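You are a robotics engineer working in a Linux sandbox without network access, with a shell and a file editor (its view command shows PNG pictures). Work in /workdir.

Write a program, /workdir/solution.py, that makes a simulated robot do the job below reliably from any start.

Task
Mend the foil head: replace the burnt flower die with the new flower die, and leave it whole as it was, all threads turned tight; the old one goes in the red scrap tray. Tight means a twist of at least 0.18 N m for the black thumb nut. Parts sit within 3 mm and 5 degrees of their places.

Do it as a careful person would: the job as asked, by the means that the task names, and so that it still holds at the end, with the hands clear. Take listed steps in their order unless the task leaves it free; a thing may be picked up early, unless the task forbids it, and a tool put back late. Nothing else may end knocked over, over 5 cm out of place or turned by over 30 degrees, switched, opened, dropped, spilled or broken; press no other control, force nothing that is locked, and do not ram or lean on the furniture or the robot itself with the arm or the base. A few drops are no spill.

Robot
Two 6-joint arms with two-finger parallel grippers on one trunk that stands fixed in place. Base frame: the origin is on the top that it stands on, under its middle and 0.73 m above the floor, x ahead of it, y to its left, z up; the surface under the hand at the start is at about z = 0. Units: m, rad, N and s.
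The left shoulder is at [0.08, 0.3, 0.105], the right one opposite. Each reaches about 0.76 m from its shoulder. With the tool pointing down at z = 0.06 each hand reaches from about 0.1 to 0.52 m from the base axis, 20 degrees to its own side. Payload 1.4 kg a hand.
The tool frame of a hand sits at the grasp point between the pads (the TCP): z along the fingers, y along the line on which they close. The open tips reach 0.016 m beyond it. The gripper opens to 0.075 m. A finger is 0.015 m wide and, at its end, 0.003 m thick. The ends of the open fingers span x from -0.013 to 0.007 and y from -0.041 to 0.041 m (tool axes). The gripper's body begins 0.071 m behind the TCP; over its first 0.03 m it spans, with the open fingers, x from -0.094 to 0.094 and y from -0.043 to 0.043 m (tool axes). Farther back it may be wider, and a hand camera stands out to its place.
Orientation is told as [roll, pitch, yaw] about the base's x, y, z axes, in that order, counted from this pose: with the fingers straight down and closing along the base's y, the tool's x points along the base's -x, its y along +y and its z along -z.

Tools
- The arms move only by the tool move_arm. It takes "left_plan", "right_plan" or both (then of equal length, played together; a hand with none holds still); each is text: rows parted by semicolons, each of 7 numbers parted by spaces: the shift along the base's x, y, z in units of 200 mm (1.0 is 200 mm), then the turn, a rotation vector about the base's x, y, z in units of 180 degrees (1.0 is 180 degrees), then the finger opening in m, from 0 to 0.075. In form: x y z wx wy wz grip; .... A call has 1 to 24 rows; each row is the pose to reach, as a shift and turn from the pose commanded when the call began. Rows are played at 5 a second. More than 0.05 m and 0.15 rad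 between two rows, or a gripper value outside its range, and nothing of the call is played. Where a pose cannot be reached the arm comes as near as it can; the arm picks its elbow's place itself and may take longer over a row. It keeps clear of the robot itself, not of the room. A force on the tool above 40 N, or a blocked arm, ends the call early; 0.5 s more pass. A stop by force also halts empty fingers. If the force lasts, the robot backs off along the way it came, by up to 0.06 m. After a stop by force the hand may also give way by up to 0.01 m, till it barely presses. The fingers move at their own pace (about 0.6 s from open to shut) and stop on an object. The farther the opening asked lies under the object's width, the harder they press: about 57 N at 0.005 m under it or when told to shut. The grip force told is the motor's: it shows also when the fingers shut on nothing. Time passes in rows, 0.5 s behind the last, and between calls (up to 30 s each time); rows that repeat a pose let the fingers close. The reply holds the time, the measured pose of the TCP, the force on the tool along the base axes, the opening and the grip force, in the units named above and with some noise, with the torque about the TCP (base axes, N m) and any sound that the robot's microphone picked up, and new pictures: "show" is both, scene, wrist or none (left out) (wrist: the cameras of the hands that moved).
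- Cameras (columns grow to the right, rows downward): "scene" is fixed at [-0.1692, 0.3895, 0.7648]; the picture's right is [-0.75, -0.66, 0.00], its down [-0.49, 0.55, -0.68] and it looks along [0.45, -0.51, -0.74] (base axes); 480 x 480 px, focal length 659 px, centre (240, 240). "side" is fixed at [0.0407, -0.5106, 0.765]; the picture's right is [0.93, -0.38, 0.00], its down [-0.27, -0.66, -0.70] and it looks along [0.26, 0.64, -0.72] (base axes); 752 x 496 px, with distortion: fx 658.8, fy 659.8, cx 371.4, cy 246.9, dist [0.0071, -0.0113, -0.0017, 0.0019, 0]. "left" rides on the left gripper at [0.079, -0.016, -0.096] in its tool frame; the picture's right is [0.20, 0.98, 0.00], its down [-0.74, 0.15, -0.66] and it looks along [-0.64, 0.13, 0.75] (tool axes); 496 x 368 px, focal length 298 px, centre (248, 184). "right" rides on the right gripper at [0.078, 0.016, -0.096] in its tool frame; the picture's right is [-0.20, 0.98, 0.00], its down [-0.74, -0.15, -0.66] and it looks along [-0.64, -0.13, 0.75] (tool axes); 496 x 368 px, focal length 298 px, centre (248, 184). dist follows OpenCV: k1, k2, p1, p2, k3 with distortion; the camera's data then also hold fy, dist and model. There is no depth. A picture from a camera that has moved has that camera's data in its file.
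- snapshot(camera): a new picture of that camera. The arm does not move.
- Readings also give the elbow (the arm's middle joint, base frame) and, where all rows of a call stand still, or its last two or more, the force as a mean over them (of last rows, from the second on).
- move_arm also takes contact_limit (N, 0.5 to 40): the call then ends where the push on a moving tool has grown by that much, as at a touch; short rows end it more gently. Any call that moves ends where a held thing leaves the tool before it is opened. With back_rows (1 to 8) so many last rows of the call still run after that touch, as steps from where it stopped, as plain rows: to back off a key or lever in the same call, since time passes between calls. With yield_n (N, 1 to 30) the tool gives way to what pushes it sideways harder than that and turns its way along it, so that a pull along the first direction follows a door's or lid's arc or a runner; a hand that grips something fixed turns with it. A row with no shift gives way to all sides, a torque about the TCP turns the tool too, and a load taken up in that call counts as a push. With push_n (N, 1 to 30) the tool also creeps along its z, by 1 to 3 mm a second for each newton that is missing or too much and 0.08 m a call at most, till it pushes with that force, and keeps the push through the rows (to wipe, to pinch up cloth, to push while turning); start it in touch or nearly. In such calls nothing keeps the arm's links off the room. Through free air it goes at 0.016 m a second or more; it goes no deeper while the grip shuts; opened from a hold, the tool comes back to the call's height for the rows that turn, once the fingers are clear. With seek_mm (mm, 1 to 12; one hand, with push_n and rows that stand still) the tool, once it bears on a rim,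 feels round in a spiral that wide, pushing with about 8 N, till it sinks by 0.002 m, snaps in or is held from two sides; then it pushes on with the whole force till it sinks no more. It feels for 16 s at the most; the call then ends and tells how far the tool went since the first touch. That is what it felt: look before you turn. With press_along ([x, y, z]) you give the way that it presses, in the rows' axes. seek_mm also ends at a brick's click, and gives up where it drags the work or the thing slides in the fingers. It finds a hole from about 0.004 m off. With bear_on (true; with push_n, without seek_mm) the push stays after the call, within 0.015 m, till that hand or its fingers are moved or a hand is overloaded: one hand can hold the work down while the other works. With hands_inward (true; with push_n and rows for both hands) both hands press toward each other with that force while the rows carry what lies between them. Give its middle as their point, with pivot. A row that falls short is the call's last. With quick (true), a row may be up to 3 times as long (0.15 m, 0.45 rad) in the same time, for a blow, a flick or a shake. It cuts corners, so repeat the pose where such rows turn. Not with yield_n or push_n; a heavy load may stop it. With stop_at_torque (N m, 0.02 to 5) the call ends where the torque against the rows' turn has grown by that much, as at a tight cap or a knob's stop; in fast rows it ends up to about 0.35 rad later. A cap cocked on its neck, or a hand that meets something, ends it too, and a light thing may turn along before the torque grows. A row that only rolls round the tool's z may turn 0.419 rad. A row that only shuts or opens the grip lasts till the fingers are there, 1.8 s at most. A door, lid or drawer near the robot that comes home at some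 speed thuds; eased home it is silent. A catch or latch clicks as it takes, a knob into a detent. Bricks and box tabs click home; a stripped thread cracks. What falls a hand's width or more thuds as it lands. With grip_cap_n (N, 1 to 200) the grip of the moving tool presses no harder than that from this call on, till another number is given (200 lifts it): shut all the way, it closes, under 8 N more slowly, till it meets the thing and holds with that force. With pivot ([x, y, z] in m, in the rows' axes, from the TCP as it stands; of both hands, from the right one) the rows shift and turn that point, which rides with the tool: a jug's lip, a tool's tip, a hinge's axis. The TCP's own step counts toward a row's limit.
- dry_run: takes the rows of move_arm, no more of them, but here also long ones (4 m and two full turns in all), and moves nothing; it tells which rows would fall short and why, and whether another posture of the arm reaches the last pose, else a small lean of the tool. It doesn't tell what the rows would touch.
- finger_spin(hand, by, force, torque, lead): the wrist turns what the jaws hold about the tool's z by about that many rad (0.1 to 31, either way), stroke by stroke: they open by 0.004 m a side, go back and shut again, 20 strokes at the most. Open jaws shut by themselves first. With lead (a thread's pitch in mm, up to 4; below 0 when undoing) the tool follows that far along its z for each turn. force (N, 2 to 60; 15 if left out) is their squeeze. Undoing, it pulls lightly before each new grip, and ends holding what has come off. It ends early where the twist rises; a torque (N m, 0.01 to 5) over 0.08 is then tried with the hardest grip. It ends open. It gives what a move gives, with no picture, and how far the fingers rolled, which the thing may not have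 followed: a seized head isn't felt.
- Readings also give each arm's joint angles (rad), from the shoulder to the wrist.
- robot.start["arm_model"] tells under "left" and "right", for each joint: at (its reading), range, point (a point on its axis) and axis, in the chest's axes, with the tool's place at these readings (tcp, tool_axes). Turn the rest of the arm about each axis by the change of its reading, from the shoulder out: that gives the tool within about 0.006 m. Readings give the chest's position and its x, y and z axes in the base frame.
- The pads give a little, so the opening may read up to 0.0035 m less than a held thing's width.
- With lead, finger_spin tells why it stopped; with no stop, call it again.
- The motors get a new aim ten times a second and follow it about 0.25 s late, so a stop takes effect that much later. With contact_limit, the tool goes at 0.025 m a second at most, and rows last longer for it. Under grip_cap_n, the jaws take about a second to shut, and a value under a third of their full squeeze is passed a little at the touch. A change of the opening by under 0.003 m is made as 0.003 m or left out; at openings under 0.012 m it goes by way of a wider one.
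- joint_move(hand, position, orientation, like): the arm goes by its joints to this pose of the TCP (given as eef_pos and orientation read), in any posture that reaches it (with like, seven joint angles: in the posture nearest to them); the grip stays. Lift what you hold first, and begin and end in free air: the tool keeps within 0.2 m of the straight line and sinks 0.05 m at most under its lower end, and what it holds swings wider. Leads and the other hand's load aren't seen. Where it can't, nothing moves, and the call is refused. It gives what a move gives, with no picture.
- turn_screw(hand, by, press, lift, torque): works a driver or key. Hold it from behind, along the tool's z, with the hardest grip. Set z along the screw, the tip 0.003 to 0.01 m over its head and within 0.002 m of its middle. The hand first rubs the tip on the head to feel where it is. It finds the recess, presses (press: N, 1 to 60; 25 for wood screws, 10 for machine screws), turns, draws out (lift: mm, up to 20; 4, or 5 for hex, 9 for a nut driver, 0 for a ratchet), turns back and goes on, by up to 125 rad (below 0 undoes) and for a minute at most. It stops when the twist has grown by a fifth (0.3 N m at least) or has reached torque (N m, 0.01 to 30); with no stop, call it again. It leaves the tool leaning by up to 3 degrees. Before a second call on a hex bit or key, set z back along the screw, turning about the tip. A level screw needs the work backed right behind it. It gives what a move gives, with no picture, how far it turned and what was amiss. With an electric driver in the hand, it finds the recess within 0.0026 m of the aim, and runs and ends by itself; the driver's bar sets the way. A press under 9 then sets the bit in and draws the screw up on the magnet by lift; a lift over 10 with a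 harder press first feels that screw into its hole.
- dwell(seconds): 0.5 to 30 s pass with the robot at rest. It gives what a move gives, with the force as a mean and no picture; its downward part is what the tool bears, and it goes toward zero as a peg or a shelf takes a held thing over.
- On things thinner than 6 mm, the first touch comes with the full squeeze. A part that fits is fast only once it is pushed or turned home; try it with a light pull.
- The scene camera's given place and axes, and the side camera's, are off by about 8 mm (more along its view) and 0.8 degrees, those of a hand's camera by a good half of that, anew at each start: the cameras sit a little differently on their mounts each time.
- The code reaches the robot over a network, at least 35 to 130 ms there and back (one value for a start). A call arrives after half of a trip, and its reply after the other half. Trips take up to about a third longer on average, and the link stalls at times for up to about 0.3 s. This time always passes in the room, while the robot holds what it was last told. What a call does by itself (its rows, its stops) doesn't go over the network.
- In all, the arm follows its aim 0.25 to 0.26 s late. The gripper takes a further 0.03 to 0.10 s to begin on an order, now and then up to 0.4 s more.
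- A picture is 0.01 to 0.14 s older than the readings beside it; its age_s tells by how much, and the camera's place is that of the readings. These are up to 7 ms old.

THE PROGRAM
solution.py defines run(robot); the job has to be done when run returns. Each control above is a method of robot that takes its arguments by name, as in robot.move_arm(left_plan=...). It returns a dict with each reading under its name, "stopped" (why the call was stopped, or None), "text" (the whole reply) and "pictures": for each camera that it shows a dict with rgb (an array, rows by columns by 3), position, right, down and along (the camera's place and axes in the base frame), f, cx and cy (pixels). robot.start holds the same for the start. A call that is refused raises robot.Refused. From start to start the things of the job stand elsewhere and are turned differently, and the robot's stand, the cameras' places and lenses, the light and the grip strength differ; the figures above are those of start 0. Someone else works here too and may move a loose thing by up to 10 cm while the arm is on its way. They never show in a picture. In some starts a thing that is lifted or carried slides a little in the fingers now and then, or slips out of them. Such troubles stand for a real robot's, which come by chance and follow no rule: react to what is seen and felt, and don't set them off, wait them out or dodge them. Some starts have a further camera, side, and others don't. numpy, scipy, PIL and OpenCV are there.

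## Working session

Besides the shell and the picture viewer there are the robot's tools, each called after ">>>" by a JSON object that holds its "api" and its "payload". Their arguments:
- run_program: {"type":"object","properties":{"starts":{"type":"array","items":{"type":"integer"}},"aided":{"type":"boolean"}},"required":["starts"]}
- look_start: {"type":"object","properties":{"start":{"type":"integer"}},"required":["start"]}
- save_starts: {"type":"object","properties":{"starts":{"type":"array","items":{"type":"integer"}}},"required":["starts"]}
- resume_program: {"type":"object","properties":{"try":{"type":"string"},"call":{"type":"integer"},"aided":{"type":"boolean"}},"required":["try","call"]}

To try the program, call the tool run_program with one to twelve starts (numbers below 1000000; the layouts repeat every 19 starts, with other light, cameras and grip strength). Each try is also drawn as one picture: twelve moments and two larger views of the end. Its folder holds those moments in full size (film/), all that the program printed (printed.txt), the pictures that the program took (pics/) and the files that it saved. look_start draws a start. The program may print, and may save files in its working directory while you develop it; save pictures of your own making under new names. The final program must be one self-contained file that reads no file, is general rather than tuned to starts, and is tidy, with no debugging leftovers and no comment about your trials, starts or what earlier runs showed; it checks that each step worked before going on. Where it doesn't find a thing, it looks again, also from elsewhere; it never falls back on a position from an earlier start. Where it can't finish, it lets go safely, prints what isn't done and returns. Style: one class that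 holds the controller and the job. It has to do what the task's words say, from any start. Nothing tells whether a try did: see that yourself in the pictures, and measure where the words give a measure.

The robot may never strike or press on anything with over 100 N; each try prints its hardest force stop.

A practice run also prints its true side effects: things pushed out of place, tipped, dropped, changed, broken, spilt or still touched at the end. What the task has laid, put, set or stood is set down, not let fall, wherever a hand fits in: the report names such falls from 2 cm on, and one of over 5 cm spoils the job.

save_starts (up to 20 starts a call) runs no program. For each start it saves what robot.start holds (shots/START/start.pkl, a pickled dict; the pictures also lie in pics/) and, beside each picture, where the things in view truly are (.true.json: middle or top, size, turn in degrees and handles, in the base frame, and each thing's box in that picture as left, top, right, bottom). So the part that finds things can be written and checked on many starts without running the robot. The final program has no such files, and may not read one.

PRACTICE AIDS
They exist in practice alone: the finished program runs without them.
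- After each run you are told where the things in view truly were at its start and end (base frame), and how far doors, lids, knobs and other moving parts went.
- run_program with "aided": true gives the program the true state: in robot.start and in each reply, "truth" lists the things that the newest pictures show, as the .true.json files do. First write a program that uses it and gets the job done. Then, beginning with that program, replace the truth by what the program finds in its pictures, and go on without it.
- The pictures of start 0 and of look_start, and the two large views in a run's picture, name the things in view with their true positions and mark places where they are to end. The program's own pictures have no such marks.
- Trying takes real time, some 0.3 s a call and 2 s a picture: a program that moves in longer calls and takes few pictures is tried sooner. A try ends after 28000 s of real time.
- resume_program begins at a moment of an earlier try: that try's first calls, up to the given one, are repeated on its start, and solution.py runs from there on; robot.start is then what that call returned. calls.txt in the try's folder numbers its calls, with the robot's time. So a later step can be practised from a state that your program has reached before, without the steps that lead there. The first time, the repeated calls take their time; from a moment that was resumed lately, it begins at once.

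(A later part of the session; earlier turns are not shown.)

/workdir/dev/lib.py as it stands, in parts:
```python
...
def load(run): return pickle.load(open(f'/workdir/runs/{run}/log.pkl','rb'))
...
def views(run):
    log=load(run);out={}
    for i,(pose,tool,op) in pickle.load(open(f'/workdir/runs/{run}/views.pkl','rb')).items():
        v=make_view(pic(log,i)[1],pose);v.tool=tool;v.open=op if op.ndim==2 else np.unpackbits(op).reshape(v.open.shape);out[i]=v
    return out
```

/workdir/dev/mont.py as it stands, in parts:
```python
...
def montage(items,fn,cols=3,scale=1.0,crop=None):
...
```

```bash
cd /workdir && cat src/e_job.py
```

```text
# ---------------------------------------------------------------- the controller and the job

class FoilHeadMender:
    """Drives the two arms, keeps track of where things are, and does the job step by step.

    The readings differ from the hands' true poses by some millimetres and degrees. Each arm therefore learns its
    own error from what its camera sees, and all poses here are true ("believed") ones unless named command or read.
    """

    def __init__(self, robot):
        self.robot, self.reading = robot, robot.start
        self.arms = {hand: Record(chain=make_chain(robot.start, hand), command=self.read_pose(hand), grip=OPEN,
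                                  mount=None, nominal=None, sightings=[], weights=[], rests=0, held=None, hold=None)
                     for hand in SIDE}
        self.head = self.thing("foil head", BASE)
        self.tray = self.thing("scrap tray", TRAY)
        self.new_die = self.thing("new die", DIE, (0, 0, 16))
        self.old_die = self.thing("burnt die", DIE, (0, 0, 16))
        self.frame = self.thing("die frame", FRAME, (0, 0, 24))
        self.guide = self.thing("foil guide", GUIDE, (0, 0, 34))
        self.nuts = [self.thing("thumb nut", NUT, (x, 0, 44)) for x in (-STUD_X, STUD_X)]
        self.parts = [self.new_die, self.old_die, self.frame, self.guide, *self.nuts]

    @staticmethod
    def thing(name, sort, seat=(0, 0, 0)):
        return Record(name=name, kind=sort, seat=frame(place=np.array(seat) * MM), pose=None, where="table")

    # ---- readings

    def call(self, control, **arguments):
        reply = getattr(self.robot, control)(**arguments)
        if "left_eef_pos" in reply:
            self.reading = reply
        return reply

    def read_pose(self, hand):
        axes = Rotation.from_euler("xyz", self.reading[hand + "_orientation"]).as_matrix() @ FINGERS_DOWN
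        return frame(axes, self.reading[hand + "_eef_pos"])

    def gap(self, hand):
        return self.reading[hand + "_finger_gap"]

    # ---- each arm's error, as a Gaussian process over its poses

    def error_terms(self, hand, read):
        jacobian = solve(self.arms[hand].chain, read).jacobian
        mount = np.kron(np.diag([0.001, 0.005]), read[:3, :3])
        basis = np.hstack([jacobian * JOINT_DOUBT, mount, np.eye(6)[:, :3] * (0.012, 0.012, 0.002)])
        return Record(pose=read, mean=jacobian @ SAG, basis=basis)

    @staticmethod
    def kernel(a, b):
        apart = norm(offset(a.pose, b.pose) * (1, 1, 1, 0.08, 0.08, 0.08)) / 0.07
        return a.basis @ b.basis.T + LOCAL_ERROR * np.exp(-0.5 * apart ** 2)

    def error(self, hand, read):
        arm, here = self.arms[hand], self.error_terms(hand, read)
        return here.mean + sum(self.kernel(here, seen) @ weight for seen, weight in zip(arm.sightings, arm.weights))

    def learn(self, view, found, true, doubt):
        """A thing that is known to be at true, within doubt, was found elsewhere: the difference is the arm's."""
        arm, seen = self.arms[view.hand], self.error_terms(view.hand, view.read)
        lever = np.eye(6)
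        lever[:3, 3:] = np.cross(np.eye(3), found.pose[:3, 3] - view.tool[:3, 3])
        unsure = 4 * inv(found.information + np.diag(spread(20, 20, 5, 5) ** -2)) + np.diag(doubt ** 2)
        seen.doubt = lever @ unsure @ lever.T + np.diag(spread(0.5, 0.4, 0.15, 0.15) ** 2)
        seen.miss = offset(true @ inv(found.pose) @ view.tool, view.read) - seen.mean
        arm.sightings = arm.sightings[-29:] + [seen]
        table = np.block([[self.kernel(a, b) + (a.doubt if a is b else 0) for b in arm.sightings] for a in arm.sightings])
        arm.weights = np.linalg.solve(table, np.concatenate([s.miss for s in arm.sightings])).reshape(-1, 6)

    def believed(self, hand, read=None):
        read = self.read_pose(hand) if read is None else read
        return nudge(read, self.error(hand, read))

    def command_for(self, hand, pose):
        """The command that takes the hand to a pose, leaning where the joints end, with the arm's posture there."""
        command = nudge(pose, -self.error(hand, nudge(pose, -self.error(hand, pose))))
        posture = solve(self.arms[hand].chain, command)
        return (command if posture.lean < 0.002 and posture.short < 0.5 * MM else posture.tool), posture

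    # ---- moving

    def plan(self, hand, commands):
        arm = self.arms[hand]
        rows = [np.r_[offset(command, arm.command) / ROW_UNITS, arm.grip] for command in commands]
        return {hand + "_plan": ";".join(" ".join(f"{value:.5f}" for value in row) for row in rows)}

    def play(self, hand, commands, **options):
        """Play commanded poses as rows; False if the robot ended them early."""
        arm = self.arms[hand]
        rows = [arm.command]
        for command in commands:
            start, step = rows[-1], offset(command, rows[-1])
            count = int(max(norm(step[:3]) / 0.048, norm(step[3:]) / 0.147)) + 1
            rows += [nudge(start, step * (i + 1) / count) for i in range(count)]
        for first in range(1, len(rows), 24):
            batch = rows[first:first + 24]
            reply = self.call("move_arm", **self.plan(hand, batch), **options)
            early = bool(reply["stopped"]) or "out of reach" in reply["text"]
            arm.command = self.read_pose(hand) if early else batch[-1]
            if arm.held and self.gap(hand) < arm.held.kind.width - 8 * MM:
                raise RuntimeError(f"the {arm.held.name} slipped out of the fingers")
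            if early:
                return False
        return True

    def follow(self, hand, poses, **options):
        """Go through the poses, each joint commanded ahead by what friction holds it back."""
        joints, lead, commands = solve(self.arms[hand].chain, self.read_pose(hand)).joints, 0, []
        for pose in poses:
            command, posture = self.command_for(hand, pose)
            lead = np.clip(lead + 5 * (posture.joints - joints), -DEAD_BAND, DEAD_BAND)
            joints = posture.joints
            commands.append(nudge(command, posture.jacobian @ lead))
        return self.play(hand, commands + [commands[-1], command], **options)

    def bearing(self, hand, pose):
        way = pose[:2, 3] - self.arms[hand].chain.points[0, :2]
        return np.arctan2(way[1], way[0])

    def roll_of(self, hand, pose):
        return wrap(yaw_of(pose) - self.bearing(hand, pose))

    def track(self, hand, start, end, pace=0.025):
        """Poses from start to end, turning the way round that the wrist can."""
        yaw = self.bearing(hand, end) + self.roll_of(hand, end) - self.bearing(hand, start) - self.roll_of(hand, start)
        rest = offset(spun(end, -yaw), start)
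        count = int(max(norm(rest[:3]) / pace, (abs(yaw) + norm(rest[3:])) / 0.135)) + 1
        return [spun(nudge(start, rest * share), yaw * share) for share in np.arange(1, count + 1) / count]

    def move(self, hand, pose, pace=0.012, **options):
        return self.follow(hand, self.track(hand, self.believed(hand), pose, pace), **options)

    def shake(self, hand, poses, sizes):
        """Go through the poses while all joints swing by about their dead band, which takes the friction out."""
        commands = []
        for i, (pose, size) in enumerate(zip(poses, sizes)):
            command, posture = self.command_for(hand, pose)
            step = shiver(posture.jacobian) if i == 0 else step
            commands += [nudge(command, step * size * (-1) ** i)] * 2
        return self.play(hand, commands + [command])

    def settle(self, hand, pose, within=1.2 * MM):
        """Come to rest at a pose in free air. Where the hand then rests shows how far its load pulls it off."""
        arm = self.arms[hand]
        for _ in range(4):
            if not self.shake(hand, [pose] * 11, np.linspace(1.9, 0.4, 11)):
                return
            miss = offset(self.read_pose(hand), arm.command)
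            arm.rests += 1
            arm.command = nudge(arm.command, miss / min(arm.rests, 3))
            self.note("settle", hand, miss * MD)
            if norm(miss * (1, 1, 0.7, 0.05, 0.05, 0.06)) < within:
                return

    def set_grip(self, hand, opening):
        arm = self.arms[hand]
        if arm.grip != opening:
            arm.grip = opening
            self.play(hand, [arm.command] * 2)

    # ---- keeping clear of things

    def ground(self, points, margin, skip=None):
        """The height of the known things under these points, each grown sideways by margin."""
        height = np.zeros(points.shape[:-1])
        for thing in (self.head, self.tray, *self.parts):
            if thing is not skip and thing.pose is not None and thing.where != "hand":
                height = np.maximum(height, heights(thing.kind.model, thing.pose, points, margin))
        return height

    def clearance(self, hand, pose, margin=0.012, skip=None):
        """How high the hand and what it holds are above all that is under them."""
        arm = self.arms[hand]
        points = gripper_points(arm.held.kind.width if arm.held else arm.grip)
        if arm.held:
            points = np.vstack([points, apply(arm.hold, underside(arm.held.kind))])
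        points = apply(pose, points)
        return (points[:, 2] - self.ground(points, margin, skip)).min()

    def travel(self, hand, goal):
        """Go to a pose over all that is in the way; a held part stays low, so that it would not fall far."""
        arm, start = self.arms[hand], self.believed(hand)
        route = [start] + self.track(hand, start, goal, 0.015)
        level = np.array([pose[2, 3] - self.clearance(hand, pose) + 0.016 for pose in route])
        if not arm.held and norm(goal[:2, 3] - start[:2, 3]) > 0.04:
            level = np.maximum(level, TRAVEL_HEIGHT)
        level = np.maximum(level, np.maximum(np.roll(level, 1), np.roll(level, -1)) * (np.arange(len(level)) % (len(level) - 1) > 0))
        level[[0, -1]] = np.maximum(level[[0, -1]], (start[2, 3], goal[2, 3]))
        level = np.minimum(np.maximum.accumulate(level), np.maximum.accumulate(level[::-1])[::-1])
        poses = [start]
        for pose, before, z in zip(route + [goal], np.r_[start[2, 3], level], np.r_[level, goal[2, 3]]):
            corner = at_height(pose, before) if z < before else at_height(poses[-1], z)
            for stop in (corner, at_height(pose, z)):
                if abs(stop - poses[-1]).max() > 1e-4:
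                    poses += self.track(hand, poses[-1], stop, 0.02)
        self.follow(hand, poses[1:] or [goal])
        miss = offset(goal, self.believed(hand))
        self.note("travel", hand, goal[:3, 3] / MM, "top", level.max() / MM, "miss", miss * MD)
        if norm(miss[:3]) > 0.02:
            raise RuntimeError(f"the {hand} hand did not get to where it was sent")

    def reaches(self, hand, poses):
        """Whether the arm can take these poses one after the other, as its geometry and the robot itself tell."""
        commands = []
        for pose in poses:
            command, posture = self.command_for(hand, pose)
            if posture.lean > 0.01 or posture.short > MM or abs(self.roll_of(hand, pose)) > 1.9:
                return False
            commands.append(command)
        return True

    def park(self, hand):
        self.travel(hand, pointing_down((0.25, SIDE[hand] * 0.33, 0.15)))

    # ---- seeing

    def calibrate_camera(self, hand):
        """Find where the hand's camera truly sits from how it sees the fingers."""
        arm = self.arms[hand]
        picture = self.call("snapshot", camera=hand)["pictures"][hand]
        arm.nominal = inv(self.read_pose(hand)) @ camera_pose(picture)
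        view = make_view(picture, arm.nominal)
        model = fingers(self.gap(hand), arm.nominal[:3, 3])
        found = search(view, model, scatter(np.eye(4), spread(4.5, 4.5, 0, 0), 60), 30, spread(5, 5, 0.3, 0.3))
        arm.mount = inv(found.pose) @ arm.nominal
        self.note("mount", hand, found.match, offset(arm.mount, arm.nominal)[:3] / MM)

    def look(self, hand):
        arm = self.arms[hand]
        picture = self.call("snapshot", camera=hand)["pictures"][hand]
        read = camera_pose(picture) @ inv(arm.nominal)
        tool = self.believed(hand, read)
        view = make_view(picture, tool @ arm.mount)
        view.read, view.tool, view.hand = read, tool, hand
        view.held = [(arm.held.kind.model, tool @ arm.hold)] if arm.held else []
        for hull in gripper_hulls(self.gap(hand)):
            cover(view, apply(tool, hull))
        return view

    def head_model(self):
        places = [(part, (inv(self.head.pose) @ part.pose)[:3, 3] / MM) for part in self.parts if part.where == "head"]
        return join(BASE.model, *(moved(part.kind.model, *place) for part, place in places))

    def sight_head(self, hand, view=None):
        """Correct the arm by a picture of the head."""
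        view, model, pose = view or self.look(hand), self.head_model(), self.head.pose
        found = fit(view, model, pose, spread(4, 4, 1.5, 1.5), view.held)
        if found.match < 0.55 or not self.arms[hand].sightings:
            found = search(view, model, scatter(pose, spread(0, 7, 2.3, 3), 40), 60, spread(20, 20, 5, 5), view.held)
        self.note("head", hand, found.match, found.count, offset(pose @ inv(found.pose) @ view.tool, view.tool) * MD)
        self.show(view, [(model, found.pose)] + view.held)
        if found.match > 0.5:
            self.learn(view, found, pose, np.zeros(6))
        return found.match > 0.5

    def sight_part(self, hand, part):
        """Find a part on the table near where it is thought to be."""
        view = self.look(hand)
        found = search(view, part.kind.model, scatter(part.pose, spread(0, 3, 1, 3), 12), 30, spread(10, 4, 1.5, 5))
        self.note("part", part.name, found.match, found.count, offset(found.pose, part.pose) * MD)
        self.show(view, [(part.kind.model, found.pose)])
        if found.match < 0.55:
            return False
        self.learn(view, found, flat((*found.pose[:2, 3], 0), yaw_of(found.pose)), spread(50, 1, 1, 30))
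        pose = self.believed(hand, view.read) @ inv(view.tool) @ found.pose
        part.pose = flat((*pose[:2, 3], 0), yaw_of(pose))
        return True

    def sight_hold(self, hand):
        """Measure how the held part sits in the fingers."""
        arm, view = self.arms[hand], self.look(hand)
        local = Record(**{**vars(view), "pose": arm.mount})
        found = fit(local, arm.held.kind.model, arm.hold, HOLD_DOUBT)
        self.note("hold", arm.held.name, found.match, found.count, offset(found.pose, arm.hold) * MD, found.pose[:3, 3] / MM)
        self.show(local, [(arm.held.kind.model, found.pose)])
        arm.hold = found.pose
        view.held = [(arm.held.kind.model, view.tool @ arm.hold)]
        return view

    # ---- gripping and setting down

    @staticmethod
    def grasps(part, pose):
        """The tool poses from which a part at this pose can be gripped."""
        grasp = pointing_down(pose[:3, 3] + UP * part.kind.grip, yaw_of(pose))
        return [spun(grasp, 2 * np.pi * i / part.kind.turns) for i in range(part.kind.turns)]

    def easiest(self, hand, poses):
        return min(poses, key=lambda pose: abs(self.roll_of(hand, pose)))

    def close_on(self, hand, part):
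        arm = self.arms[hand]
        before = self.believed(hand)
        self.set_grip(hand, 0.0)
        self.note("closed", part.name, self.gap(hand) / MM, offset(self.believed(hand), before) * MD)
        if not -4 * MM < self.gap(hand) - part.kind.width < 3 * MM:
            raise RuntimeError(f"the fingers missed the {part.name}")
        hold = inv(before) @ part.pose
        arm.hold = frame(FINGERS_DOWN @ turn(UP * np.round(wrap(yaw_of(part.pose) - yaw_of(before)) * part.kind.turns / 2 / np.pi) * 2 * np.pi / part.kind.turns), hold[:3, 3] * (1, 0, 1))

    def take(self, hand, part):
        self.arms[hand].held, self.arms[hand].rests, part.where = part, 0, "hand"

    def let_go(self, hand, where):
        arm = self.arms[hand]
        part, arm.held, arm.rests = arm.held, None, 0
        part.pose, part.where = self.believed(hand) @ arm.hold, where
        self.set_grip(hand, min(OPEN, part.kind.width + 0.022))

    def pick_up(self, hand, part):
        self.set_grip(hand, min(OPEN, part.kind.width + 0.03))
        for lift in (0.055, 0.025):
            self.travel(hand, raised(self.easiest(hand, self.grasps(part, part.pose)), lift))
            if not self.sight_part(hand, part):
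                raise RuntimeError(f"the {part.name} is not where it was")
        grasp = self.easiest(hand, self.grasps(part, part.pose))
        self.move(hand, raised(grasp, 3 * MM))
        self.shake(hand, [raised(grasp, z * MM) for z in (3, 2.5, 2, 1, 0, 0)], np.linspace(1.6, 0.8, 6))
        self.sight_part(hand, part)
        self.close_on(hand, part)
        self.take(hand, part)
        self.move(hand, raised(self.believed(hand), 0.018))
        self.sight_hold(hand)

    def tool_for(self, hand, pose):
        """The easiest tool pose that puts the held part at this pose, or at one that looks the same."""
        arm = self.arms[hand]
        turns = arm.held.kind.turns
        return self.easiest(hand, [spun(pose, 2 * np.pi * i / turns) @ inv(arm.hold) for i in range(turns)])

    def set_down(self, hand, pose, where="table"):
        part = self.arms[hand].held
        tool = self.tool_for(hand, pose)
        self.travel(hand, raised(tool, 0.012))
        self.shake(hand, [raised(tool, z * MM) for z in (9, 6, 4, 2, 0, -2, -4, -6)], np.linspace(1.3, 0.8, 8))
        self.note("down", part.name, offset(self.believed(hand), tool) * MD, self.force(hand))
        self.play(hand, [self.read_pose(hand)])
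        self.let_go(hand, where)
        part.pose = flat((*part.pose[:2, 3], pose[2, 3]), yaw_of(part.pose))
        self.move(hand, raised(self.believed(hand), 0.045))
        if where == "table":
            self.sight_part(hand, part)

    def free_spot(self, part, hands):
        """The nearest bare place for a part that these hands reach."""
        spots = []
        yaws = [0.0] if part.kind.turns > 2 else yaw_of(self.head.pose) + np.array([0, 0.8, -0.8, np.pi / 2])
        for x, y, yaw in itertools.product(np.arange(0.13, 0.4, 0.02), np.arange(-0.42, 0.43, 0.02), yaws):
            spot = flat((x, y, 0), yaw)
            if norm((x, y)) > 0.18 and all(0.21 < self.radius(hand, spot) < 0.41 for hand in hands):
                points = apply(spot, underside(part.kind))
                if points[:, 0].max() < 0.41 and not self.ground(points, 0.025, part).any():
                    spots.append((norm(spot[:2, 3] - apply(self.head.pose, part.seat[:3, 3])[:2]), len(spots), spot))
        return min(spots)[2]

    def radius(self, hand, pose):
        return norm(pose[:2, 3] - self.arms[hand].chain.points[0, :2])

    def nearest_hand(self, pose):
        return min(SIDE, key=lambda hand: self.radius(hand, pose))

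    def use(self, hand):
        """Get the other arm out of this one's way."""
        other = next(name for name in SIDE if name != hand)
        if self.read_pose(other)[1, 3] * SIDE[other] < 0.28 or self.read_pose(other)[2, 3] < 0.1:
            self.park(other)
        return hand

    # ---- work on the head

    def seat_of(self, part):
        return self.head.pose @ part.seat

    def approach(self, hand, grasp, lifts):
        for lift in lifts:
            self.travel(hand, raised(grasp, lift))
            if not self.sight_head(hand):
                raise RuntimeError("the head cannot be made out")

    def nut_grasp(self, hand, nut, roll):
        return pointing_down(nut.pose[:3, 3] + UP * NUT.grip, self.bearing(hand, nut.pose) + roll)

    def roll_over_nut(self, hand, nut, start, end, lift=0.0, **options):
        count = int(abs(end - start) / 0.135) + 1
        return self.follow(hand, [raised(self.nut_grasp(hand, nut, roll), lift)
                                  for roll in np.linspace(start, end, count + 1)[1:]], **options)

    def learn_strokes(self, hand, nut, rolls):
        for roll in rolls:
            self.approach(hand, self.nut_grasp(hand, nut, roll), [0.034])

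    def unscrew(self, hand, nut):
        self.set_grip(hand, NUT_OPENING)
        self.learn_strokes(hand, nut, (0, STROKE, 0, -STROKE))
        self.move(hand, self.nut_grasp(hand, nut, -STROKE))
        self.settle(hand, self.nut_grasp(hand, nut, -STROKE), 3 * MM)
        for _ in range(24):
            self.close_on(hand, nut)
            self.roll_over_nut(hand, nut, -STROKE, STROKE)
            nut.pose = at_height(nut.pose, min(nut.pose[2, 3] + STROKE / np.pi * PITCH * MM, THREAD_START * MM))
            if nut.pose[2, 3] > (THREAD_START - 1.5) * MM and self.comes_up(hand):
                self.take(hand, nut)
                return
            self.set_grip(hand, NUT_OPENING)
            self.roll_over_nut(hand, nut, STROKE, -STROKE)
            self.state(hand, "back")
        raise RuntimeError("a thumb nut does not come off")

    def comes_up(self, hand):
        """Try the gripped nut with a light pull."""
        start = self.believed(hand)
        self.move(hand, raised(start, 0.012), 0.004)
        rise = self.believed(hand)[2, 3] - start[2, 3]
        self.note("pull", rise / MM, self.force(hand))
        if rise < 0.006:
            self.play(hand, [self.command_for(hand, start)[0]])
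        return rise >= 0.006

    def take_off(self, hand, part):
        if part.kind is NUT:
            self.unscrew(hand, part)
        else:
            self.set_grip(hand, min(OPEN, part.kind.width + 0.03))
            grasp = self.easiest(hand, self.grasps(part, part.pose))
            self.approach(hand, grasp, (0.05, 0.035))
            self.move(hand, raised(grasp, 0.004))
            for lift in (0, 0.001, 0.002, 0.003):
                self.settle(hand, raised(grasp, lift))
                self.sight_head(hand)
                if self.believed(hand)[2, 3] > grasp[2, 3] - 1.2 * MM or part.kind is not GUIDE:
                    break
            self.close_on(hand, part)
            self.take(hand, part)
        start = self.believed(hand)
        top = (STUD_TOP + 12) * MM + self.arms[hand].hold[2, 3]
        self.move(hand, at_height(start, top), 0.004)
        self.state(hand, "lifted")
        self.sight_hold(hand)

    def put_on(self, hand, part):
        arm, seat = self.arms[hand], self.seat_of(part)
        entry = (24 if part.kind is DIE else STUD_TOP) * MM
        rest = THREAD_START * MM if part.kind is NUT else seat[2, 3]
        if part.kind is NUT:
            seat = flat(seat[:3, 3], self.bearing(hand, seat) + STROKE + yaw_of(inv(FLIP) @ arm.hold))
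        tool = lambda z: (at_height(seat, z) @ inv(arm.hold)) if part.kind is NUT else self.tool_for(hand, at_height(seat, z))
        self.travel(hand, tool(entry + 0.012))
        view = self.sight_hold(hand)
        if part.kind.turns > 2:
            self.sight_head(hand, view)
        self.settle(hand, tool(entry + 0.004))
        view = self.sight_hold(hand)
        if part.kind.turns > 2:
            self.sight_head(hand, view)
        self.tell(part)
        self.shake(hand, [tool(entry + z * MM) for z in (4, 3, 2, 1, 0, -1, -2.5, -4, -6, -8)], np.full(10, 1.1))
        depth = entry - (self.believed(hand) @ arm.hold)[2, 3]
        self.note("entered", part.name, depth / MM, self.force(hand))
        if depth < 3 * MM:
            raise RuntimeError(f"the {part.name} does not go on")
        steps = np.r_[np.arange(entry - 0.01, rest - 0.003, -0.003), rest - 0.004, rest - 0.005]
        self.shake(hand, [tool(z) for z in steps], np.full(len(steps), 1.1))
        self.note("seated", part.name, offset(self.believed(hand) @ arm.hold, tool(rest) @ arm.hold) * MD, self.force(hand))
        self.play(hand, [self.read_pose(hand)])
        if part.kind is NUT:
            arm.held, part.where, part.pose = None, "head", at_height(seat, rest)
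            return self.screw_down(hand, part)
        self.let_go(hand, "head")
        part.pose = seat
        self.move(hand, at_height(self.believed(hand), 0.09))
        self.sight_head(hand)
        self.tell(part)

    def screw_down(self, hand, nut):
        for _ in range(20):
            done = not self.roll_over_nut(hand, nut, STROKE, -STROKE, -2 * MM, stop_at_torque=0.2)
            self.note("stroke", done, self.roll_of(hand, self.believed(hand)), np.array(self.reading[hand + "_torque"]) * 100, self.force(hand))
            self.look(hand)
            self.tell(nut)
            if done:
                break
            nut.pose = at_height(nut.pose, max(nut.pose[2, 3] - STROKE / np.pi * PITCH * MM, self.seat_of(nut)[2, 3]))
            self.set_grip(hand, NUT_OPENING)
            self.roll_over_nut(hand, nut, -STROKE, STROKE)
            self.close_on(hand, nut)
        self.torque_test(hand, nut)
        self.set_grip(hand, NUT_OPENING)
        self.move(hand, at_height(self.believed(hand), 0.1))

    def force(self, hand):
        return np.array(self.reading[hand + "_wrist_force"])

    # ---- the job

    def mend(self):
        self.find_things()
        for part in (*self.nuts, self.guide, self.frame):
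            hand = self.use(self.nearest_hand(part.pose))
            spot = self.free_spot(part, [hand])
            self.take_off(hand, part)
            self.set_down(hand, spot)
        hand = self.use(self.nearest_hand(self.head.pose))
        self.take_off(hand, self.old_die)
        if self.radius(hand, self.tray.pose) > 0.42:
            self.set_down(hand, self.free_spot(self.old_die, SIDE))
            hand = self.use(self.nearest_hand(self.tray.pose))
            self.pick_up(hand, self.old_die)
        self.set_down(hand, raised(self.tray.pose, 0.004), "tray")
        for part in (self.new_die, self.frame, self.guide, *self.nuts):
            hand = self.nearest_hand(self.seat_of(part))
            if self.radius(hand, part.pose) > 0.42:
                other = self.use(self.nearest_hand(part.pose))
                self.pick_up(other, part)
                self.set_down(other, self.free_spot(part, SIDE))
            self.pick_up(self.use(hand), part)
            self.put_on(hand, part)
        for hand in SIDE:
            self.park(hand)
```

```bash
cd /workdir && cat dev/hooks.py dev/e7.py dev/lib.py dev/mont.py dev/zoom.py; ls runs
```

```text
# ======== development hooks
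import pickle, traceback, time as _time
MD=np.array([1e3,1e3,1e3,57.3,57.3,57.3])
def draw(view,items,sc=2,gamma=.7):
    im=cv2.resize((255*(view.rgb/255.)**gamma).astype(np.uint8),None,fx=sc,fy=sc,interpolation=cv2.INTER_CUBIC)
    for j,(m,T) in enumerate(items):
        _,uv,_=visible_edges(view,m,T,[it for i,it in enumerate(items) if i!=j])
        for u,v in (uv+.5)*sc-.5: cv2.circle(im,(int(round(u*4)),int(round(v*4))),3,[(0,255,0),(255,0,255),(0,255,255)][j%3],-1,cv2.LINE_AA,2)
    return im
class Dev(FoilHeadMender):
    def __init__(s,robot):
        s.log=[('start',{},robot.start)];s.out=open('notes.txt','w');s.views={};s.last={};s.nshow=0;super().__init__(robot)
    def call(s,control,**k):
        o=super().call(control,**k);s.log.append((control,k,o))
        if control not in('snapshot','dry_run'):
            h=k.get('hand') or ('left' if 'left_plan' in k else 'right')
            extra=[l for l in o['text'].split('\n') if not l.startswith(('left_','right_','chest','t:','stops so far','stopped')) and 'joints allow' not in l]
            if extra or o['stopped']: s.note('  !',control,h,o['stopped'],extra)
        return o
    def look(s,*a,**k):
        v=super().look(*a,**k);s.views[len(s.log)-1]=(v.pose,getattr(v,'tool',None),np.packbits(v.open));return v
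    def note(s,*a):
        def f(x):
            if isinstance(x,np.ndarray): return '['+' '.join('%.1f'%v for v in x.ravel())+']'
            return '%.3g'%x if isinstance(x,(float,np.floating)) else str(x)
        print(len(s.log)-1,*map(f,a),file=s.out,flush=True)
    def state(s,h,tag=''):
        r=s.reading;T=s.believed(h)
        s.note(tag,h,'t',int(r['t']),T[:3,3]*1e3,'yaw',np.degrees(yaw_of(T)),'tilt',np.degrees(T[:2,2]),'F',np.array(r[h+'_wrist_force']),'gap',r[h+'_finger_gap']*1e3,r[h+'_finger_force'])
    def show(s,view,items):
        n=len(s.log)-1;s.nshow=s.nshow+1 if s.last.get('show')==n else 0;s.last['show']=n
        cv2.imwrite('v%03d%s.jpg'%(n,'abcdefghijklmnopqrstuvwxyz'[s.nshow%26] if s.nshow else ''),draw(view,items)[...,::-1])
    def true(s,name):
        for n,k,o in s.log[::-1]:
            l=[t for t in o.get('truth') or [] if name in t['name'] and 'centre' in t]
            if l: return l
        return []
    def tell(s,part):
        name={'new die':'new flower','burnt die':'burnt'}.get(part.name,part.name)
        s.note('   truth',[(t['centre'],t['yaw'],t['tilt']) for t in s.true(name)])
    def save(s):
        pickle.dump(s.log,open('log.pkl','wb'));pickle.dump(s.views,open('views.pkl','wb'))
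    def find_things(s):
        for h in SIDE:
            s.move(h,pointing_down((.25,SIDE[h]*.33,.15)),.025);s.calibrate_camera(h)
        s.call('snapshot',camera='scene')
        def T(n):
            t=s.true(n)[0];return flat((*t['centre'][:2],0),np.radians(t['yaw']))
        s.head.pose=T('guide');s.tray.pose=T('tray');s.new_die.pose=T('new flower')
        for p in s.parts[1:]: p.pose=s.seat_of(p);p.where='head'
    def dry(s):
        h='right';res={}
        for z in (.02,.08):
          for roll in (-1.5,-.75,0,.75,1.5):
            for az in (0,1.2):
              ps=[pointing_down((.06+r*np.cos(az),-.3+r*np.sin(az),z),az+roll) for r in np.arange(.26,.09,-.02)]
              o=s.call('dry_run',**s.plan(h,ps));res[z,roll,az]=o
        pickle.dump(res,open('dry.pkl','wb'))
    def torque_test(s,h,nut):
        r0=s.roll_of(h,s.believed(h))
        for dr in (0,-.03,-.06,-.09,-.12,-.15,0,.04,.08,.12,.16,.2,.3,0,-.03,-.06,-.09,-.12):
            s.play(h,[s.command_for(h,s.nut_grasp(h,nut,r0+dr))[0]]*4)
            s.note('tq',dr,s.roll_of(h,s.believed(h))-r0,np.array(s.reading[h+'_torque'])*100)
        s.look(h);s.tell(nut)
def run(robot):
    d=Dev(robot)
    try: d.mend()
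    except Exception: d.note(traceback.format_exc());print(traceback.format_exc()[-200:])
    finally: d.save()
import glob,pickle,sys
for f in sorted(glob.glob('/workdir/src/[a-d]_*.py')): exec(open(f).read())
sys.path.insert(0,'/workdir/dev')
from mont import montage
def load(run): return pickle.load(open(f'/workdir/runs/{run}/log.pkl','rb'))
def pic(log,i): return list(log[i][2]['pictures'].items())[0]
def draw(view,items,sc=2,gamma=.7):
    im=cv2.resize((255*(view.rgb/255.)**gamma).astype(np.uint8),None,fx=sc,fy=sc,interpolation=cv2.INTER_CUBIC)
    for j,(m,T) in enumerate(items):
        _,uv,_=visible_edges(view,m,T,[it for i,it in enumerate(items) if i!=j])
        for u,v in (uv+.5)*sc-.5: cv2.circle(im,(int(round(u*4)),int(round(v*4))),3,[(0,255,0),(255,0,255),(0,255,255)][j%3],-1,cv2.LINE_AA,2)
    return im
def rect(view,T,origin,ex,ey,w,h,res=8,gamma=.6,grid=5):
    u,v=np.meshgrid((np.arange(int(w*res))+.5)/res-w/2,h/2-(np.arange(int(h*res))+.5)/res)
    P=(np.array(origin,float)+u[...,None]*ex+v[...,None]*ey)*MM
    px=project(view,apply(T,P)).astype(np.float32)
    im=cv2.remap((255*(view.rgb/255.)**gamma).astype(np.uint8),px,None,cv2.INTER_CUBIC)
    for a in range(-200,200,grid):
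        for b in range(-200,200,grid):
            cv2.circle(im,(int((a+w/2)*res),int((h/2-b)*res)),2 if a%10==0 and b%10==0 else 1,(0,255,0) if (a or b) else (255,0,0),-1)
    return im
def views(run):
    log=load(run);out={}
    for i,(pose,tool,op) in pickle.load(open(f'/workdir/runs/{run}/views.pkl','rb')).items():
        v=make_view(pic(log,i)[1],pose);v.tool=tool;v.open=op if op.ndim==2 else np.unpackbits(op).reshape(v.open.shape);out[i]=v
    return out
import sys,pickle,numpy as np
from PIL import Image,ImageDraw
def pics(run):
    log=pickle.load(open(f'{run}/log.pkl','rb'))
    out=[]
    for i,(n,k,o) in enumerate(log):
        for c,p in (o.get('pictures') or {}).items(): out.append((i,c,p))
    return log,out
def montage(items,fn,cols=3,scale=1.0,crop=None):
    ims=[]
    for lab,im in items:
        im=Image.fromarray(im) if not isinstance(im,Image.Image) else im
        if crop: im=im.crop(crop)
        if scale!=1: im=im.resize((int(im.width*scale),int(im.height*scale)),Image.LANCZOS)
        im=im.copy();ImageDraw.Draw(im).text((3,3),str(lab),fill=(0,255,255)); ims.append(im)
    w=max(i.width for i in ims);h=max(i.height for i in ims)
    W=Image.new('RGB',(w*min(cols,len(ims)),h*((len(ims)+cols-1)//cols)))
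    for j,im in enumerate(ims): W.paste(im,(w*(j%cols),h*(j//cols)))
    W.save(fn)
if __name__=='__main__':
    log,P=pics(sys.argv[1])
    sel=sys.argv[2] if len(sys.argv)>2 else 'all'
    if sel=='all': it=[(f'{i} {c}',p['rgb']) for i,c,p in P if i>0 and c in('left','right')]
    else:
        ids=[int(x) for x in sel.split(',')]; it=[(f'{i} {c}',p['rgb']) for j in ids for i,c,p in P if i==j]
    montage(it,'/tmp/m.png',int(sys.argv[3]) if len(sys.argv)>3 else 3,float(sys.argv[4]) if len(sys.argv)>4 else 1,eval(sys.argv[5]) if len(sys.argv)>5 else None)
import sys,pickle,numpy as np
from PIL import Image,ImageDraw
def zoom(rgb,box,sc,gamma=0.7,grid=20):
    a=(255*(rgb/255.)**gamma).astype(np.uint8)
    im=Image.fromarray(a).crop(box).resize(((box[2]-box[0])*sc,(box[3]-box[1])*sc),Image.BICUBIC)
    d=ImageDraw.Draw(im)
    if grid:
        for x in range((box[0]//grid+1)*grid,box[2],grid):
            X=(x-box[0]+.5)*sc; d.line([(X,0),(X,8)],fill=(0,255,255)); d.text((X+2,8),str(x),fill=(0,255,255))
        for y in range((box[1]//grid+1)*grid,box[3],grid):
            Y=(y-box[1]+.5)*sc; d.line([(0,Y),(8,Y)],fill=(0,255,255)); d.text((10,Y-5),str(y),fill=(0,255,255))
    return im
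if __name__=='__main__':
    log=pickle.load(open(f'{sys.argv[1]}/log.pkl','rb'))
    p=list(log[int(sys.argv[2])][2]['pictures'].values())[0]
    zoom(p['rgb'],eval(sys.argv[3]),int(sys.argv[4])).save(sys.argv[5] if len(sys.argv)>5 else '/tmp/z.png')
002_start0
003_start0
003_start1
003_start10
003_start12
003_start16
003_start17
003_start2
003_start9
004_start1
004_start3
005_start9
006_start2
007_start2
008_start2
009_start2
010_start2
011_start0
011_start10
011_start16
011_start2
012_start0
012_start16
013_start2
014_start0
014_start10
014_start11
014_start17
014_start2
014_start7
```

```bash
cd /workdir && ls runs/014_start10 | head -80 | tr '\n' ' '; echo; tail -n 22 runs/014_start10/notes.txt | cut -c1-220; echo ----; tail -n 16 runs/014_start17/notes.txt | cut -c1-220; echo; grep -n "die frame" runs/014_start1[07]/notes.txt | cut -c1-200
```

```text
calls.txt film film.png log.pkl notes.txt pics printed.txt solution.py v008.jpg v010.jpg v012.jpg v014.jpg v101.jpg v107.jpg v113.jpg v115.jpg v117.jpg v119.jpg v206.jpg v213.jpg v219.jpg v221.jpg v226.jpg v229.jpg v235.jpg v238.jpg v240.jpg v244.jpg v247.jpg v254.jpg v258.jpg v260.jpg v265.jpg v268.jpg v278.jpg v280.jpg v283.jpg v286.jpg v292.jpg v298.jpg v300.jpg v303.jpg v306.jpg v308.jpg v308b.jpg v311.jpg v311b.jpg v317.jpg v321.jpg v323.jpg v326.jpg views.pkl 
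317 head left 0.747 552 [0.9 0.8 -0.6 -0.2 0.7 -0.1]
317    truth [([0.26, 0.02, 0.032], 90.0, 0)]
320 travel left [368.0 317.6 73.0] top 95.9 miss [-2.5 2.2 -9.6 -1.0 -1.4 0.1]
321 part die frame 0.803 195 [0.7 2.3 -1.5 0.4 -0.3 0.2]
322 travel left [368.8 320.0 43.0] top 83 miss [-0.6 2.5 -7.7 -0.9 -1.6 0.8]
323 part die frame 0.766 198 [0.1 0.5 -1.1 0.6 0.6 0.1]
326 part die frame 0.749 199 [-0.1 -0.5 -1.6 0.4 0.5 -0.1]
327 closed die frame 0 [0.1 0.1 0.1 -0.0 -0.0 0.0]
327 Traceback (most recent call last):
  File "solution.py", line 1038, in run
    try: d.mend()
         ~~~~~~^^
  File "solution.py", line 966, in mend
    self.pick_up(self.use(hand), part)
    ~~~~~~~~~~~~^^^^^^^^^^^^^^^^^^^^^^
  File "solution.py", line 771, in pick_up
    self.close_on(hand, part)
    ~~~~~~~~~~~~~^^^^^^^^^^^^
  File "solution.py", line 748, in close_on
    raise RuntimeError(f"the fingers missed the {part.name}")
RuntimeError: the fingers missed the die frame

----
310    truth [([0.26, -0.031, 0.032], 0.0, 0)]
312 travel right [171.3 -62.4 73.0] top 94 miss [0.0 1.9 -5.5 0.2 0.3 0.4]
313 part die frame 0.794 211 [-1.1 0.8 1.3 -0.2 0.3 0.3]
314 travel right [170.2 -61.7 43.0] top 78.3 miss [-2.0 -0.5 -8.3 -0.6 0.7 -0.4]
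315 part die frame 0.3 182 [-11.5 -0.7 -0.0 0.3 -0.8 -1.2]
315 Traceback (most recent call last):
  File "solution.py", line 1038, in run
    try: d.mend()
         ~~~~~~^^
  File "solution.py", line 966, in mend
    self.pick_up(self.use(hand), part)
    ~~~~~~~~~~~~^^^^^^^^^^^^^^^^^^^^^^
  File "solution.py", line 766, in pick_up
    raise RuntimeError(f"the {part.name} is not where it was")
RuntimeError: the die frame is not where it was


runs/014_start10/notes.txt:114:245 closed die frame 57.6 [-1.6 0.0 0.2 -0.0 0.3 -0.1]
runs/014_start10/notes.txt:116:247 hold die frame 0.737 166 [0.5 -0.2 -0.7 0.7 0.3 0.1] [0.6 -0.2 17.2]
runs/014_start10/notes.txt:118:250 down die frame [0.1 -1.2 -1.5 0.8 0.8 -0.2] [-1.5 -0.4 -0.3]
runs/014_start10/notes.txt:119:254 part die frame 0.822 186 [-1.4 -0.2 -1.4 0.5 0.0 -0.1]
runs/014_start10/notes.txt:165:321 part die frame 0.803 195 [0.7 2.3 -1.5 0.4 -0.3 0.2]
runs/014_start10/notes.txt:167:323 part die frame 0.766 198 [0.1 0.5 -1.1 0.6 0.6 0.1]
runs/014_start10/notes.txt:168:326 part die frame 0.749 199 [-0.1 -0.5 -1.6 0.4 0.5 -0.1]
runs/014_start10/notes.txt:169:327 closed die frame 0 [0.1 0.1 0.1 -0.0 -0.0 0.0]
runs/014_start10/notes.txt:182:RuntimeError: the fingers missed the die frame
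runs/014_start17/notes.txt:111:240 closed die frame 57.5 [0.0 0.0 0.0 0.0 0.0 0.0]
runs/014_start17/notes.txt:113:242 hold die frame 0.744 165 [-0.7 0.0 -0.6 -0.6 0.6 -0.1] [-0.4 0.0 18.1]
runs/014_start17/notes.txt:115:244 down die frame [0.3 -0.5 1.3 -0.1 0.2 -0.1] [0.8 0.6 5.3]
runs/014_start17/notes.txt:116:248 part die frame 0.823 201 [0.7 -1.4 1.4 -0.5 0.4 -0.2]
runs/014_start17/notes.txt:163:313 part die frame 0.794 211 [-1.1 0.8 1.3 -0.2 0.3 0.3]
runs/014_start17/notes.txt:165:315 part die frame 0.3 182 [-11.5 -0.7 -0.0 0.3 -0.8 -1.2]
runs/014_start17/notes.txt:175:RuntimeError: the die frame is not where it was
```

```bash
cd /workdir && cat > dev/ov.py <<'E'
import sys
from PIL import Image
from mont import montage
run=sys.argv[1]
it=[(i,Image.open(f'/workdir/runs/{run}/v{i.zfill(3) if i.isdigit() else i[:-1].zfill(3)+i[-1]}.jpg')) for i in sys.argv[2].split(',')]
montage(it,'/tmp/m.png',int(sys.argv[3]) if len(sys.argv)>3 else 3,float(sys.argv[4]) if len(sys.argv)>4 else .5)
E
python3 dev/ov.py 014_start10 321,323,326 3 .5; cp /tmp/m.png /tmp/m1.png; python3 dev/ov.py 014_start17 313,315 2 .5; tail -n 12 runs/014_start10/calls.txt | cut -c1-200; cat runs/014_start10/printed.txt | head -30; python3 - <<'E'
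import pickle
for r,ids in (('014_start10',(321,323,326)),('014_start17',(313,315))):
    log=pickle.load(open(f'/workdir/runs/{r}/log.pkl','rb'))
    for i in ids:
        print(r,i,[(t['centre'],t['yaw']) for t in log[i][2].get('truth') or [] if 'frame' in t['name']])
E
```

```text
316 722.7 s move_arm
317 722.8 s snapshot
318 724.0 s move_arm
319 729.4 s move_arm
320 731.2 s move_arm
321 731.2 s snapshot
322 734.0 s move_arm
323 734.0 s snapshot
324 735.7 s move_arm
325 738.9 s move_arm
326 739.0 s snapshot
327 740.5 s move_arm
e_on(hand, part)
    ~~~~~~~~~~~~~^^^^^^^^^^^^
  File "solution.py", line 748, in close_on
    raise RuntimeError(f"the fingers missed the {part.name}")
RuntimeError: the fingers missed the die frame

014_start10 321 [([0.369, 0.314, 0.005], 90.0)]
014_start10 323 [([0.369, 0.314, 0.005], 90.0)]
014_start10 326 [([0.369, 0.314, 0.005], 90.0)]
014_start17 313 [([0.171, -0.064, 0.005], -90.0)]
014_start17 315 [([0.161, 0.034, 0.005], -91.0)]
```

View /tmp/m1.png

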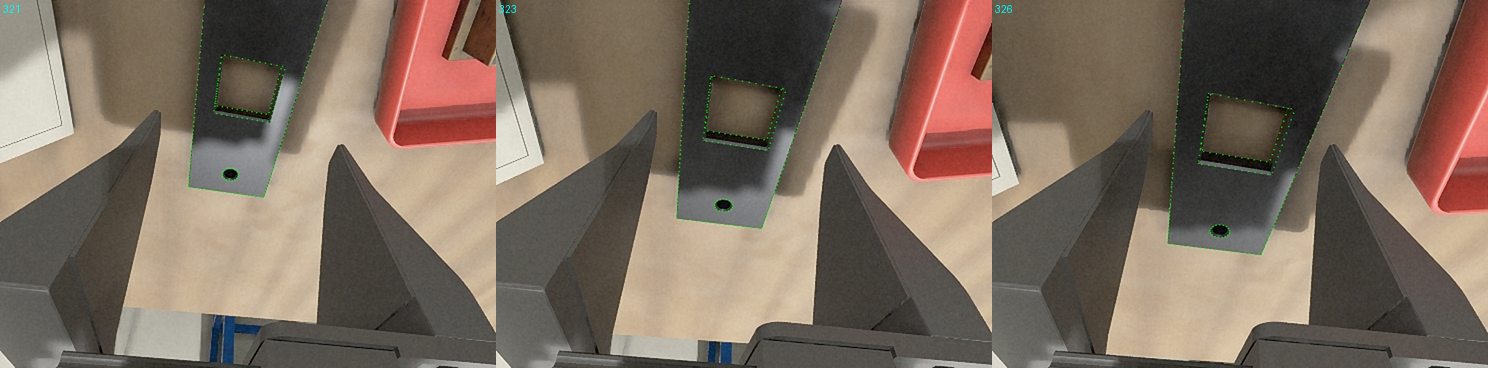

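```bash
cd /workdir && python3 - <<'E'
import pickle,numpy as np
log=pickle.load(open(f'/workdir/runs/014_start10/log.pkl','rb'))
V=pickle.load(open(f'/workdir/runs/014_start10/views.pkl','rb'))
for i in list(range(248,255))+list(range(318,328)):
    n,k,o=log[i]
    print(i,n,o['left_eef_pos'],o['left_orientation'],o['left_wrist_force'],o['stopped'],(V[i][1][:3,3]*1e3).round(1) if i in V else '', k.get('left_plan','').split(';')[-1])
print([ (t['name'],t.get('centre'),t.get('size')) for t in log[0][2]['truth'] if 'lea' in t['name']])
E
```

```text
248 move_arm [0.3484, 0.2552, 0.0606] [-0.037, -0.054, 0.934] [6.4, 0.3, -2.4] None  0.47356 1.26037 -0.13311 -0.03291 0.01783 0.79758 0.00000
249 move_arm [0.369, 0.3192, 0.03] [-0.038, -0.035, 1.607] [-0.8, 1.1, -2.4] None  0.12709 0.31618 -0.16564 -0.01324 0.00135 0.20008 0.00000
250 move_arm [0.3707, 0.3192, 0.0185] [-0.049, -0.026, 1.599] [-1.5, -0.4, -0.3] None  0.00062 0.00013 -0.08937 0.00000 0.00000 0.00000 0.00000
251 move_arm [0.3703, 0.3179, 0.0185] [-0.047, -0.03, 1.595] [-3.0, 1.8, -2.3] None  0.00057 -0.00677 0.02175 0.00399 0.00456 -0.00053 0.00000
252 move_arm [0.3695, 0.3175, 0.019] [-0.042, -0.031, 1.595] [-3.6, 0.8, -1.2] None  0.00000 0.00000 0.00000 0.00000 0.00000 0.00000 0.07500
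253 move_arm [0.372, 0.3174, 0.0643] [-0.037, -0.031, 1.592] [-1.1, 1.3, -1.6] None  -0.00742 -0.00885 0.22630 0.00150 0.00225 -0.00121 0.07500Traceback (most recent call last):
  File "<stdin>", line 6, in <module>
KeyError: 'left_eef_pos'
```

View /workdir/runs/014_start10/film.png

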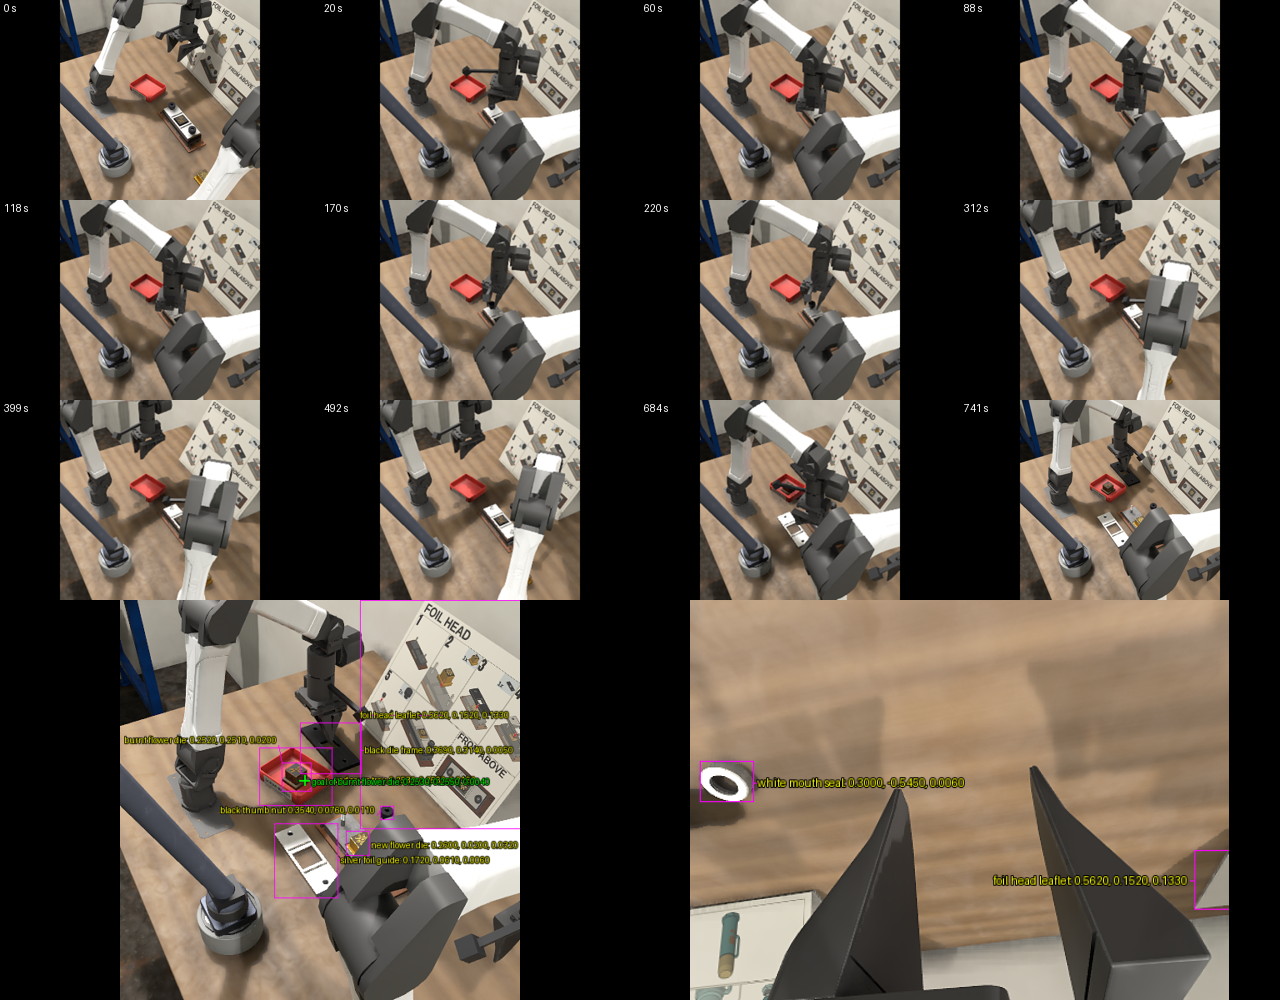

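```bash
cd /workdir && python3 - <<'E'
import pickle,numpy as np
log=pickle.load(open(f'/workdir/runs/014_start10/log.pkl','rb'))
V=pickle.load(open(f'/workdir/runs/014_start10/views.pkl','rb'))
for i in list(range(253,255))+list(range(318,328)):
    n,k,o=log[i]
    print(i,n,o.get('left_eef_pos'),o.get('left_orientation'),o.get('left_wrist_force'),o.get('stopped'),(V[i][1][:3,3]*1e3).round(1) if i in V else '', k.get('left_plan','').split(';')[-1],len(k.get('left_plan','').split(';')))
E
sed -n 150,170p runs/014_start10/notes.txt | cut -c1-200
```

```text
253 move_arm [0.372, 0.3174, 0.0643] [-0.037, -0.031, 1.592] [-1.1, 1.3, -1.6] None  -0.00742 -0.00885 0.22630 0.00150 0.00225 -0.00121 0.07500 6
254 snapshot None None None None [370.9 317.2  62.2]  1
318 move_arm [0.2531, 0.0008, 0.0981] [0.047, -0.114, -1.545] [1.0, -0.2, -1.9] None  0.00000 0.00000 0.00000 0.00000 0.00000 0.00000 0.07500 2
319 move_arm [0.3568, 0.2757, 0.0945] [-0.052, -0.052, 1.187] [6.4, 0.3, 0.7] None  0.49891 1.36188 -0.02180 -0.04015 0.04361 0.87829 0.07500 24
320 move_arm [0.3708, 0.3142, 0.0847] [-0.052, -0.023, 1.589] [0.4, 0.5, 0.3] None  0.09187 0.20290 -0.06093 -0.00283 -0.00196 0.11608 0.07500 6
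321 snapshot None None None None [369.9 315.1  82.4]  1
322 move_arm [0.3697, 0.3163, 0.0525] [-0.049, -0.023, 1.581] [0.0, -1.0, -1.3] None  0.00417 0.01194 -0.15054 0.00022 -0.00008 0.00137 0.07500 10
323 snapshot None None None None [368.7 317.2  50.7]  1
324 move_arm [0.3677, 0.3159, 0.0328] [-0.049, -0.023, 1.583] [-1.7, -2.4, 0.4] None  0.00151 0.00230 -0.10999 0.00029 0.00015 0.00064 0.07500 5
325 move_arm [0.3709, 0.3182, 0.0296] [-0.054, -0.025, 1.595] [-1.7, -0.7, -0.7] None  0.00009 0.00002 -0.01478 -0.00001 0.00000 -0.00000 0.07500 13
326 snapshot None None None None [370.  319.1  27.4]  1
327 move_arm [0.371, 0.3183, 0.0297] [-0.054, -0.025, 1.595] [-0.4, 0.1, -0.1] None  0.00000 0.00000 0.00000 0.00000 0.00000 0.00000 0.00000 2
304 closed new die 31.7 [-0.7 -0.2 -0.0 -0.1 0.2 0.1]
306 hold new die 0.761 218 [0.6 0.2 0.3 0.1 1.4 -0.2] [1.7 0.2 32.6]
307 travel left [259.7 19.1 68.6] top 109 miss [0.6 -0.1 10.2 -1.1 -1.2 0.4]
308 hold new die 0.762 220 [0.4 -0.1 -0.9 0.0 -0.4 -0.0] [2.1 0.1 31.7]
308 head left 0.652 196 [-0.2 -0.9 -1.7 -0.2 -0.0 -0.1]
309 settle left [-1.2 0.1 -7.4 0.5 0.6 0.1]
310 settle left [-0.1 -0.3 0.8 -0.1 0.1 -0.2]
311 hold new die 0.785 220 [-0.1 -0.0 0.1 0.1 0.1 -0.0] [2.0 0.1 31.9]
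311 head left 0.623 198 [0.6 -0.6 -1.1 -0.4 -0.1 0.0]
311    truth [([0.261, 0.019, 0.045], 90.0, 1)]
312 entered new die 4.43 [0.9 -0.7 -2.4]
313 seated new die [-0.6 -0.3 0.9 -0.4 -0.1 0.2] [-0.5 1.2 -3.4]
317 head left 0.747 552 [0.9 0.8 -0.6 -0.2 0.7 -0.1]
317    truth [([0.26, 0.02, 0.032], 90.0, 0)]
320 travel left [368.0 317.6 73.0] top 95.9 miss [-2.5 2.2 -9.6 -1.0 -1.4 0.1]
321 part die frame 0.803 195 [0.7 2.3 -1.5 0.4 -0.3 0.2]
322 travel left [368.8 320.0 43.0] top 83 miss [-0.6 2.5 -7.7 -0.9 -1.6 0.8]
323 part die frame 0.766 198 [0.1 0.5 -1.1 0.6 0.6 0.1]
326 part die frame 0.749 199 [-0.1 -0.5 -1.6 0.4 0.5 -0.1]
327 closed die frame 0 [0.1 0.1 0.1 -0.0 -0.0 0.0]
327 Traceback (most recent call last):
```

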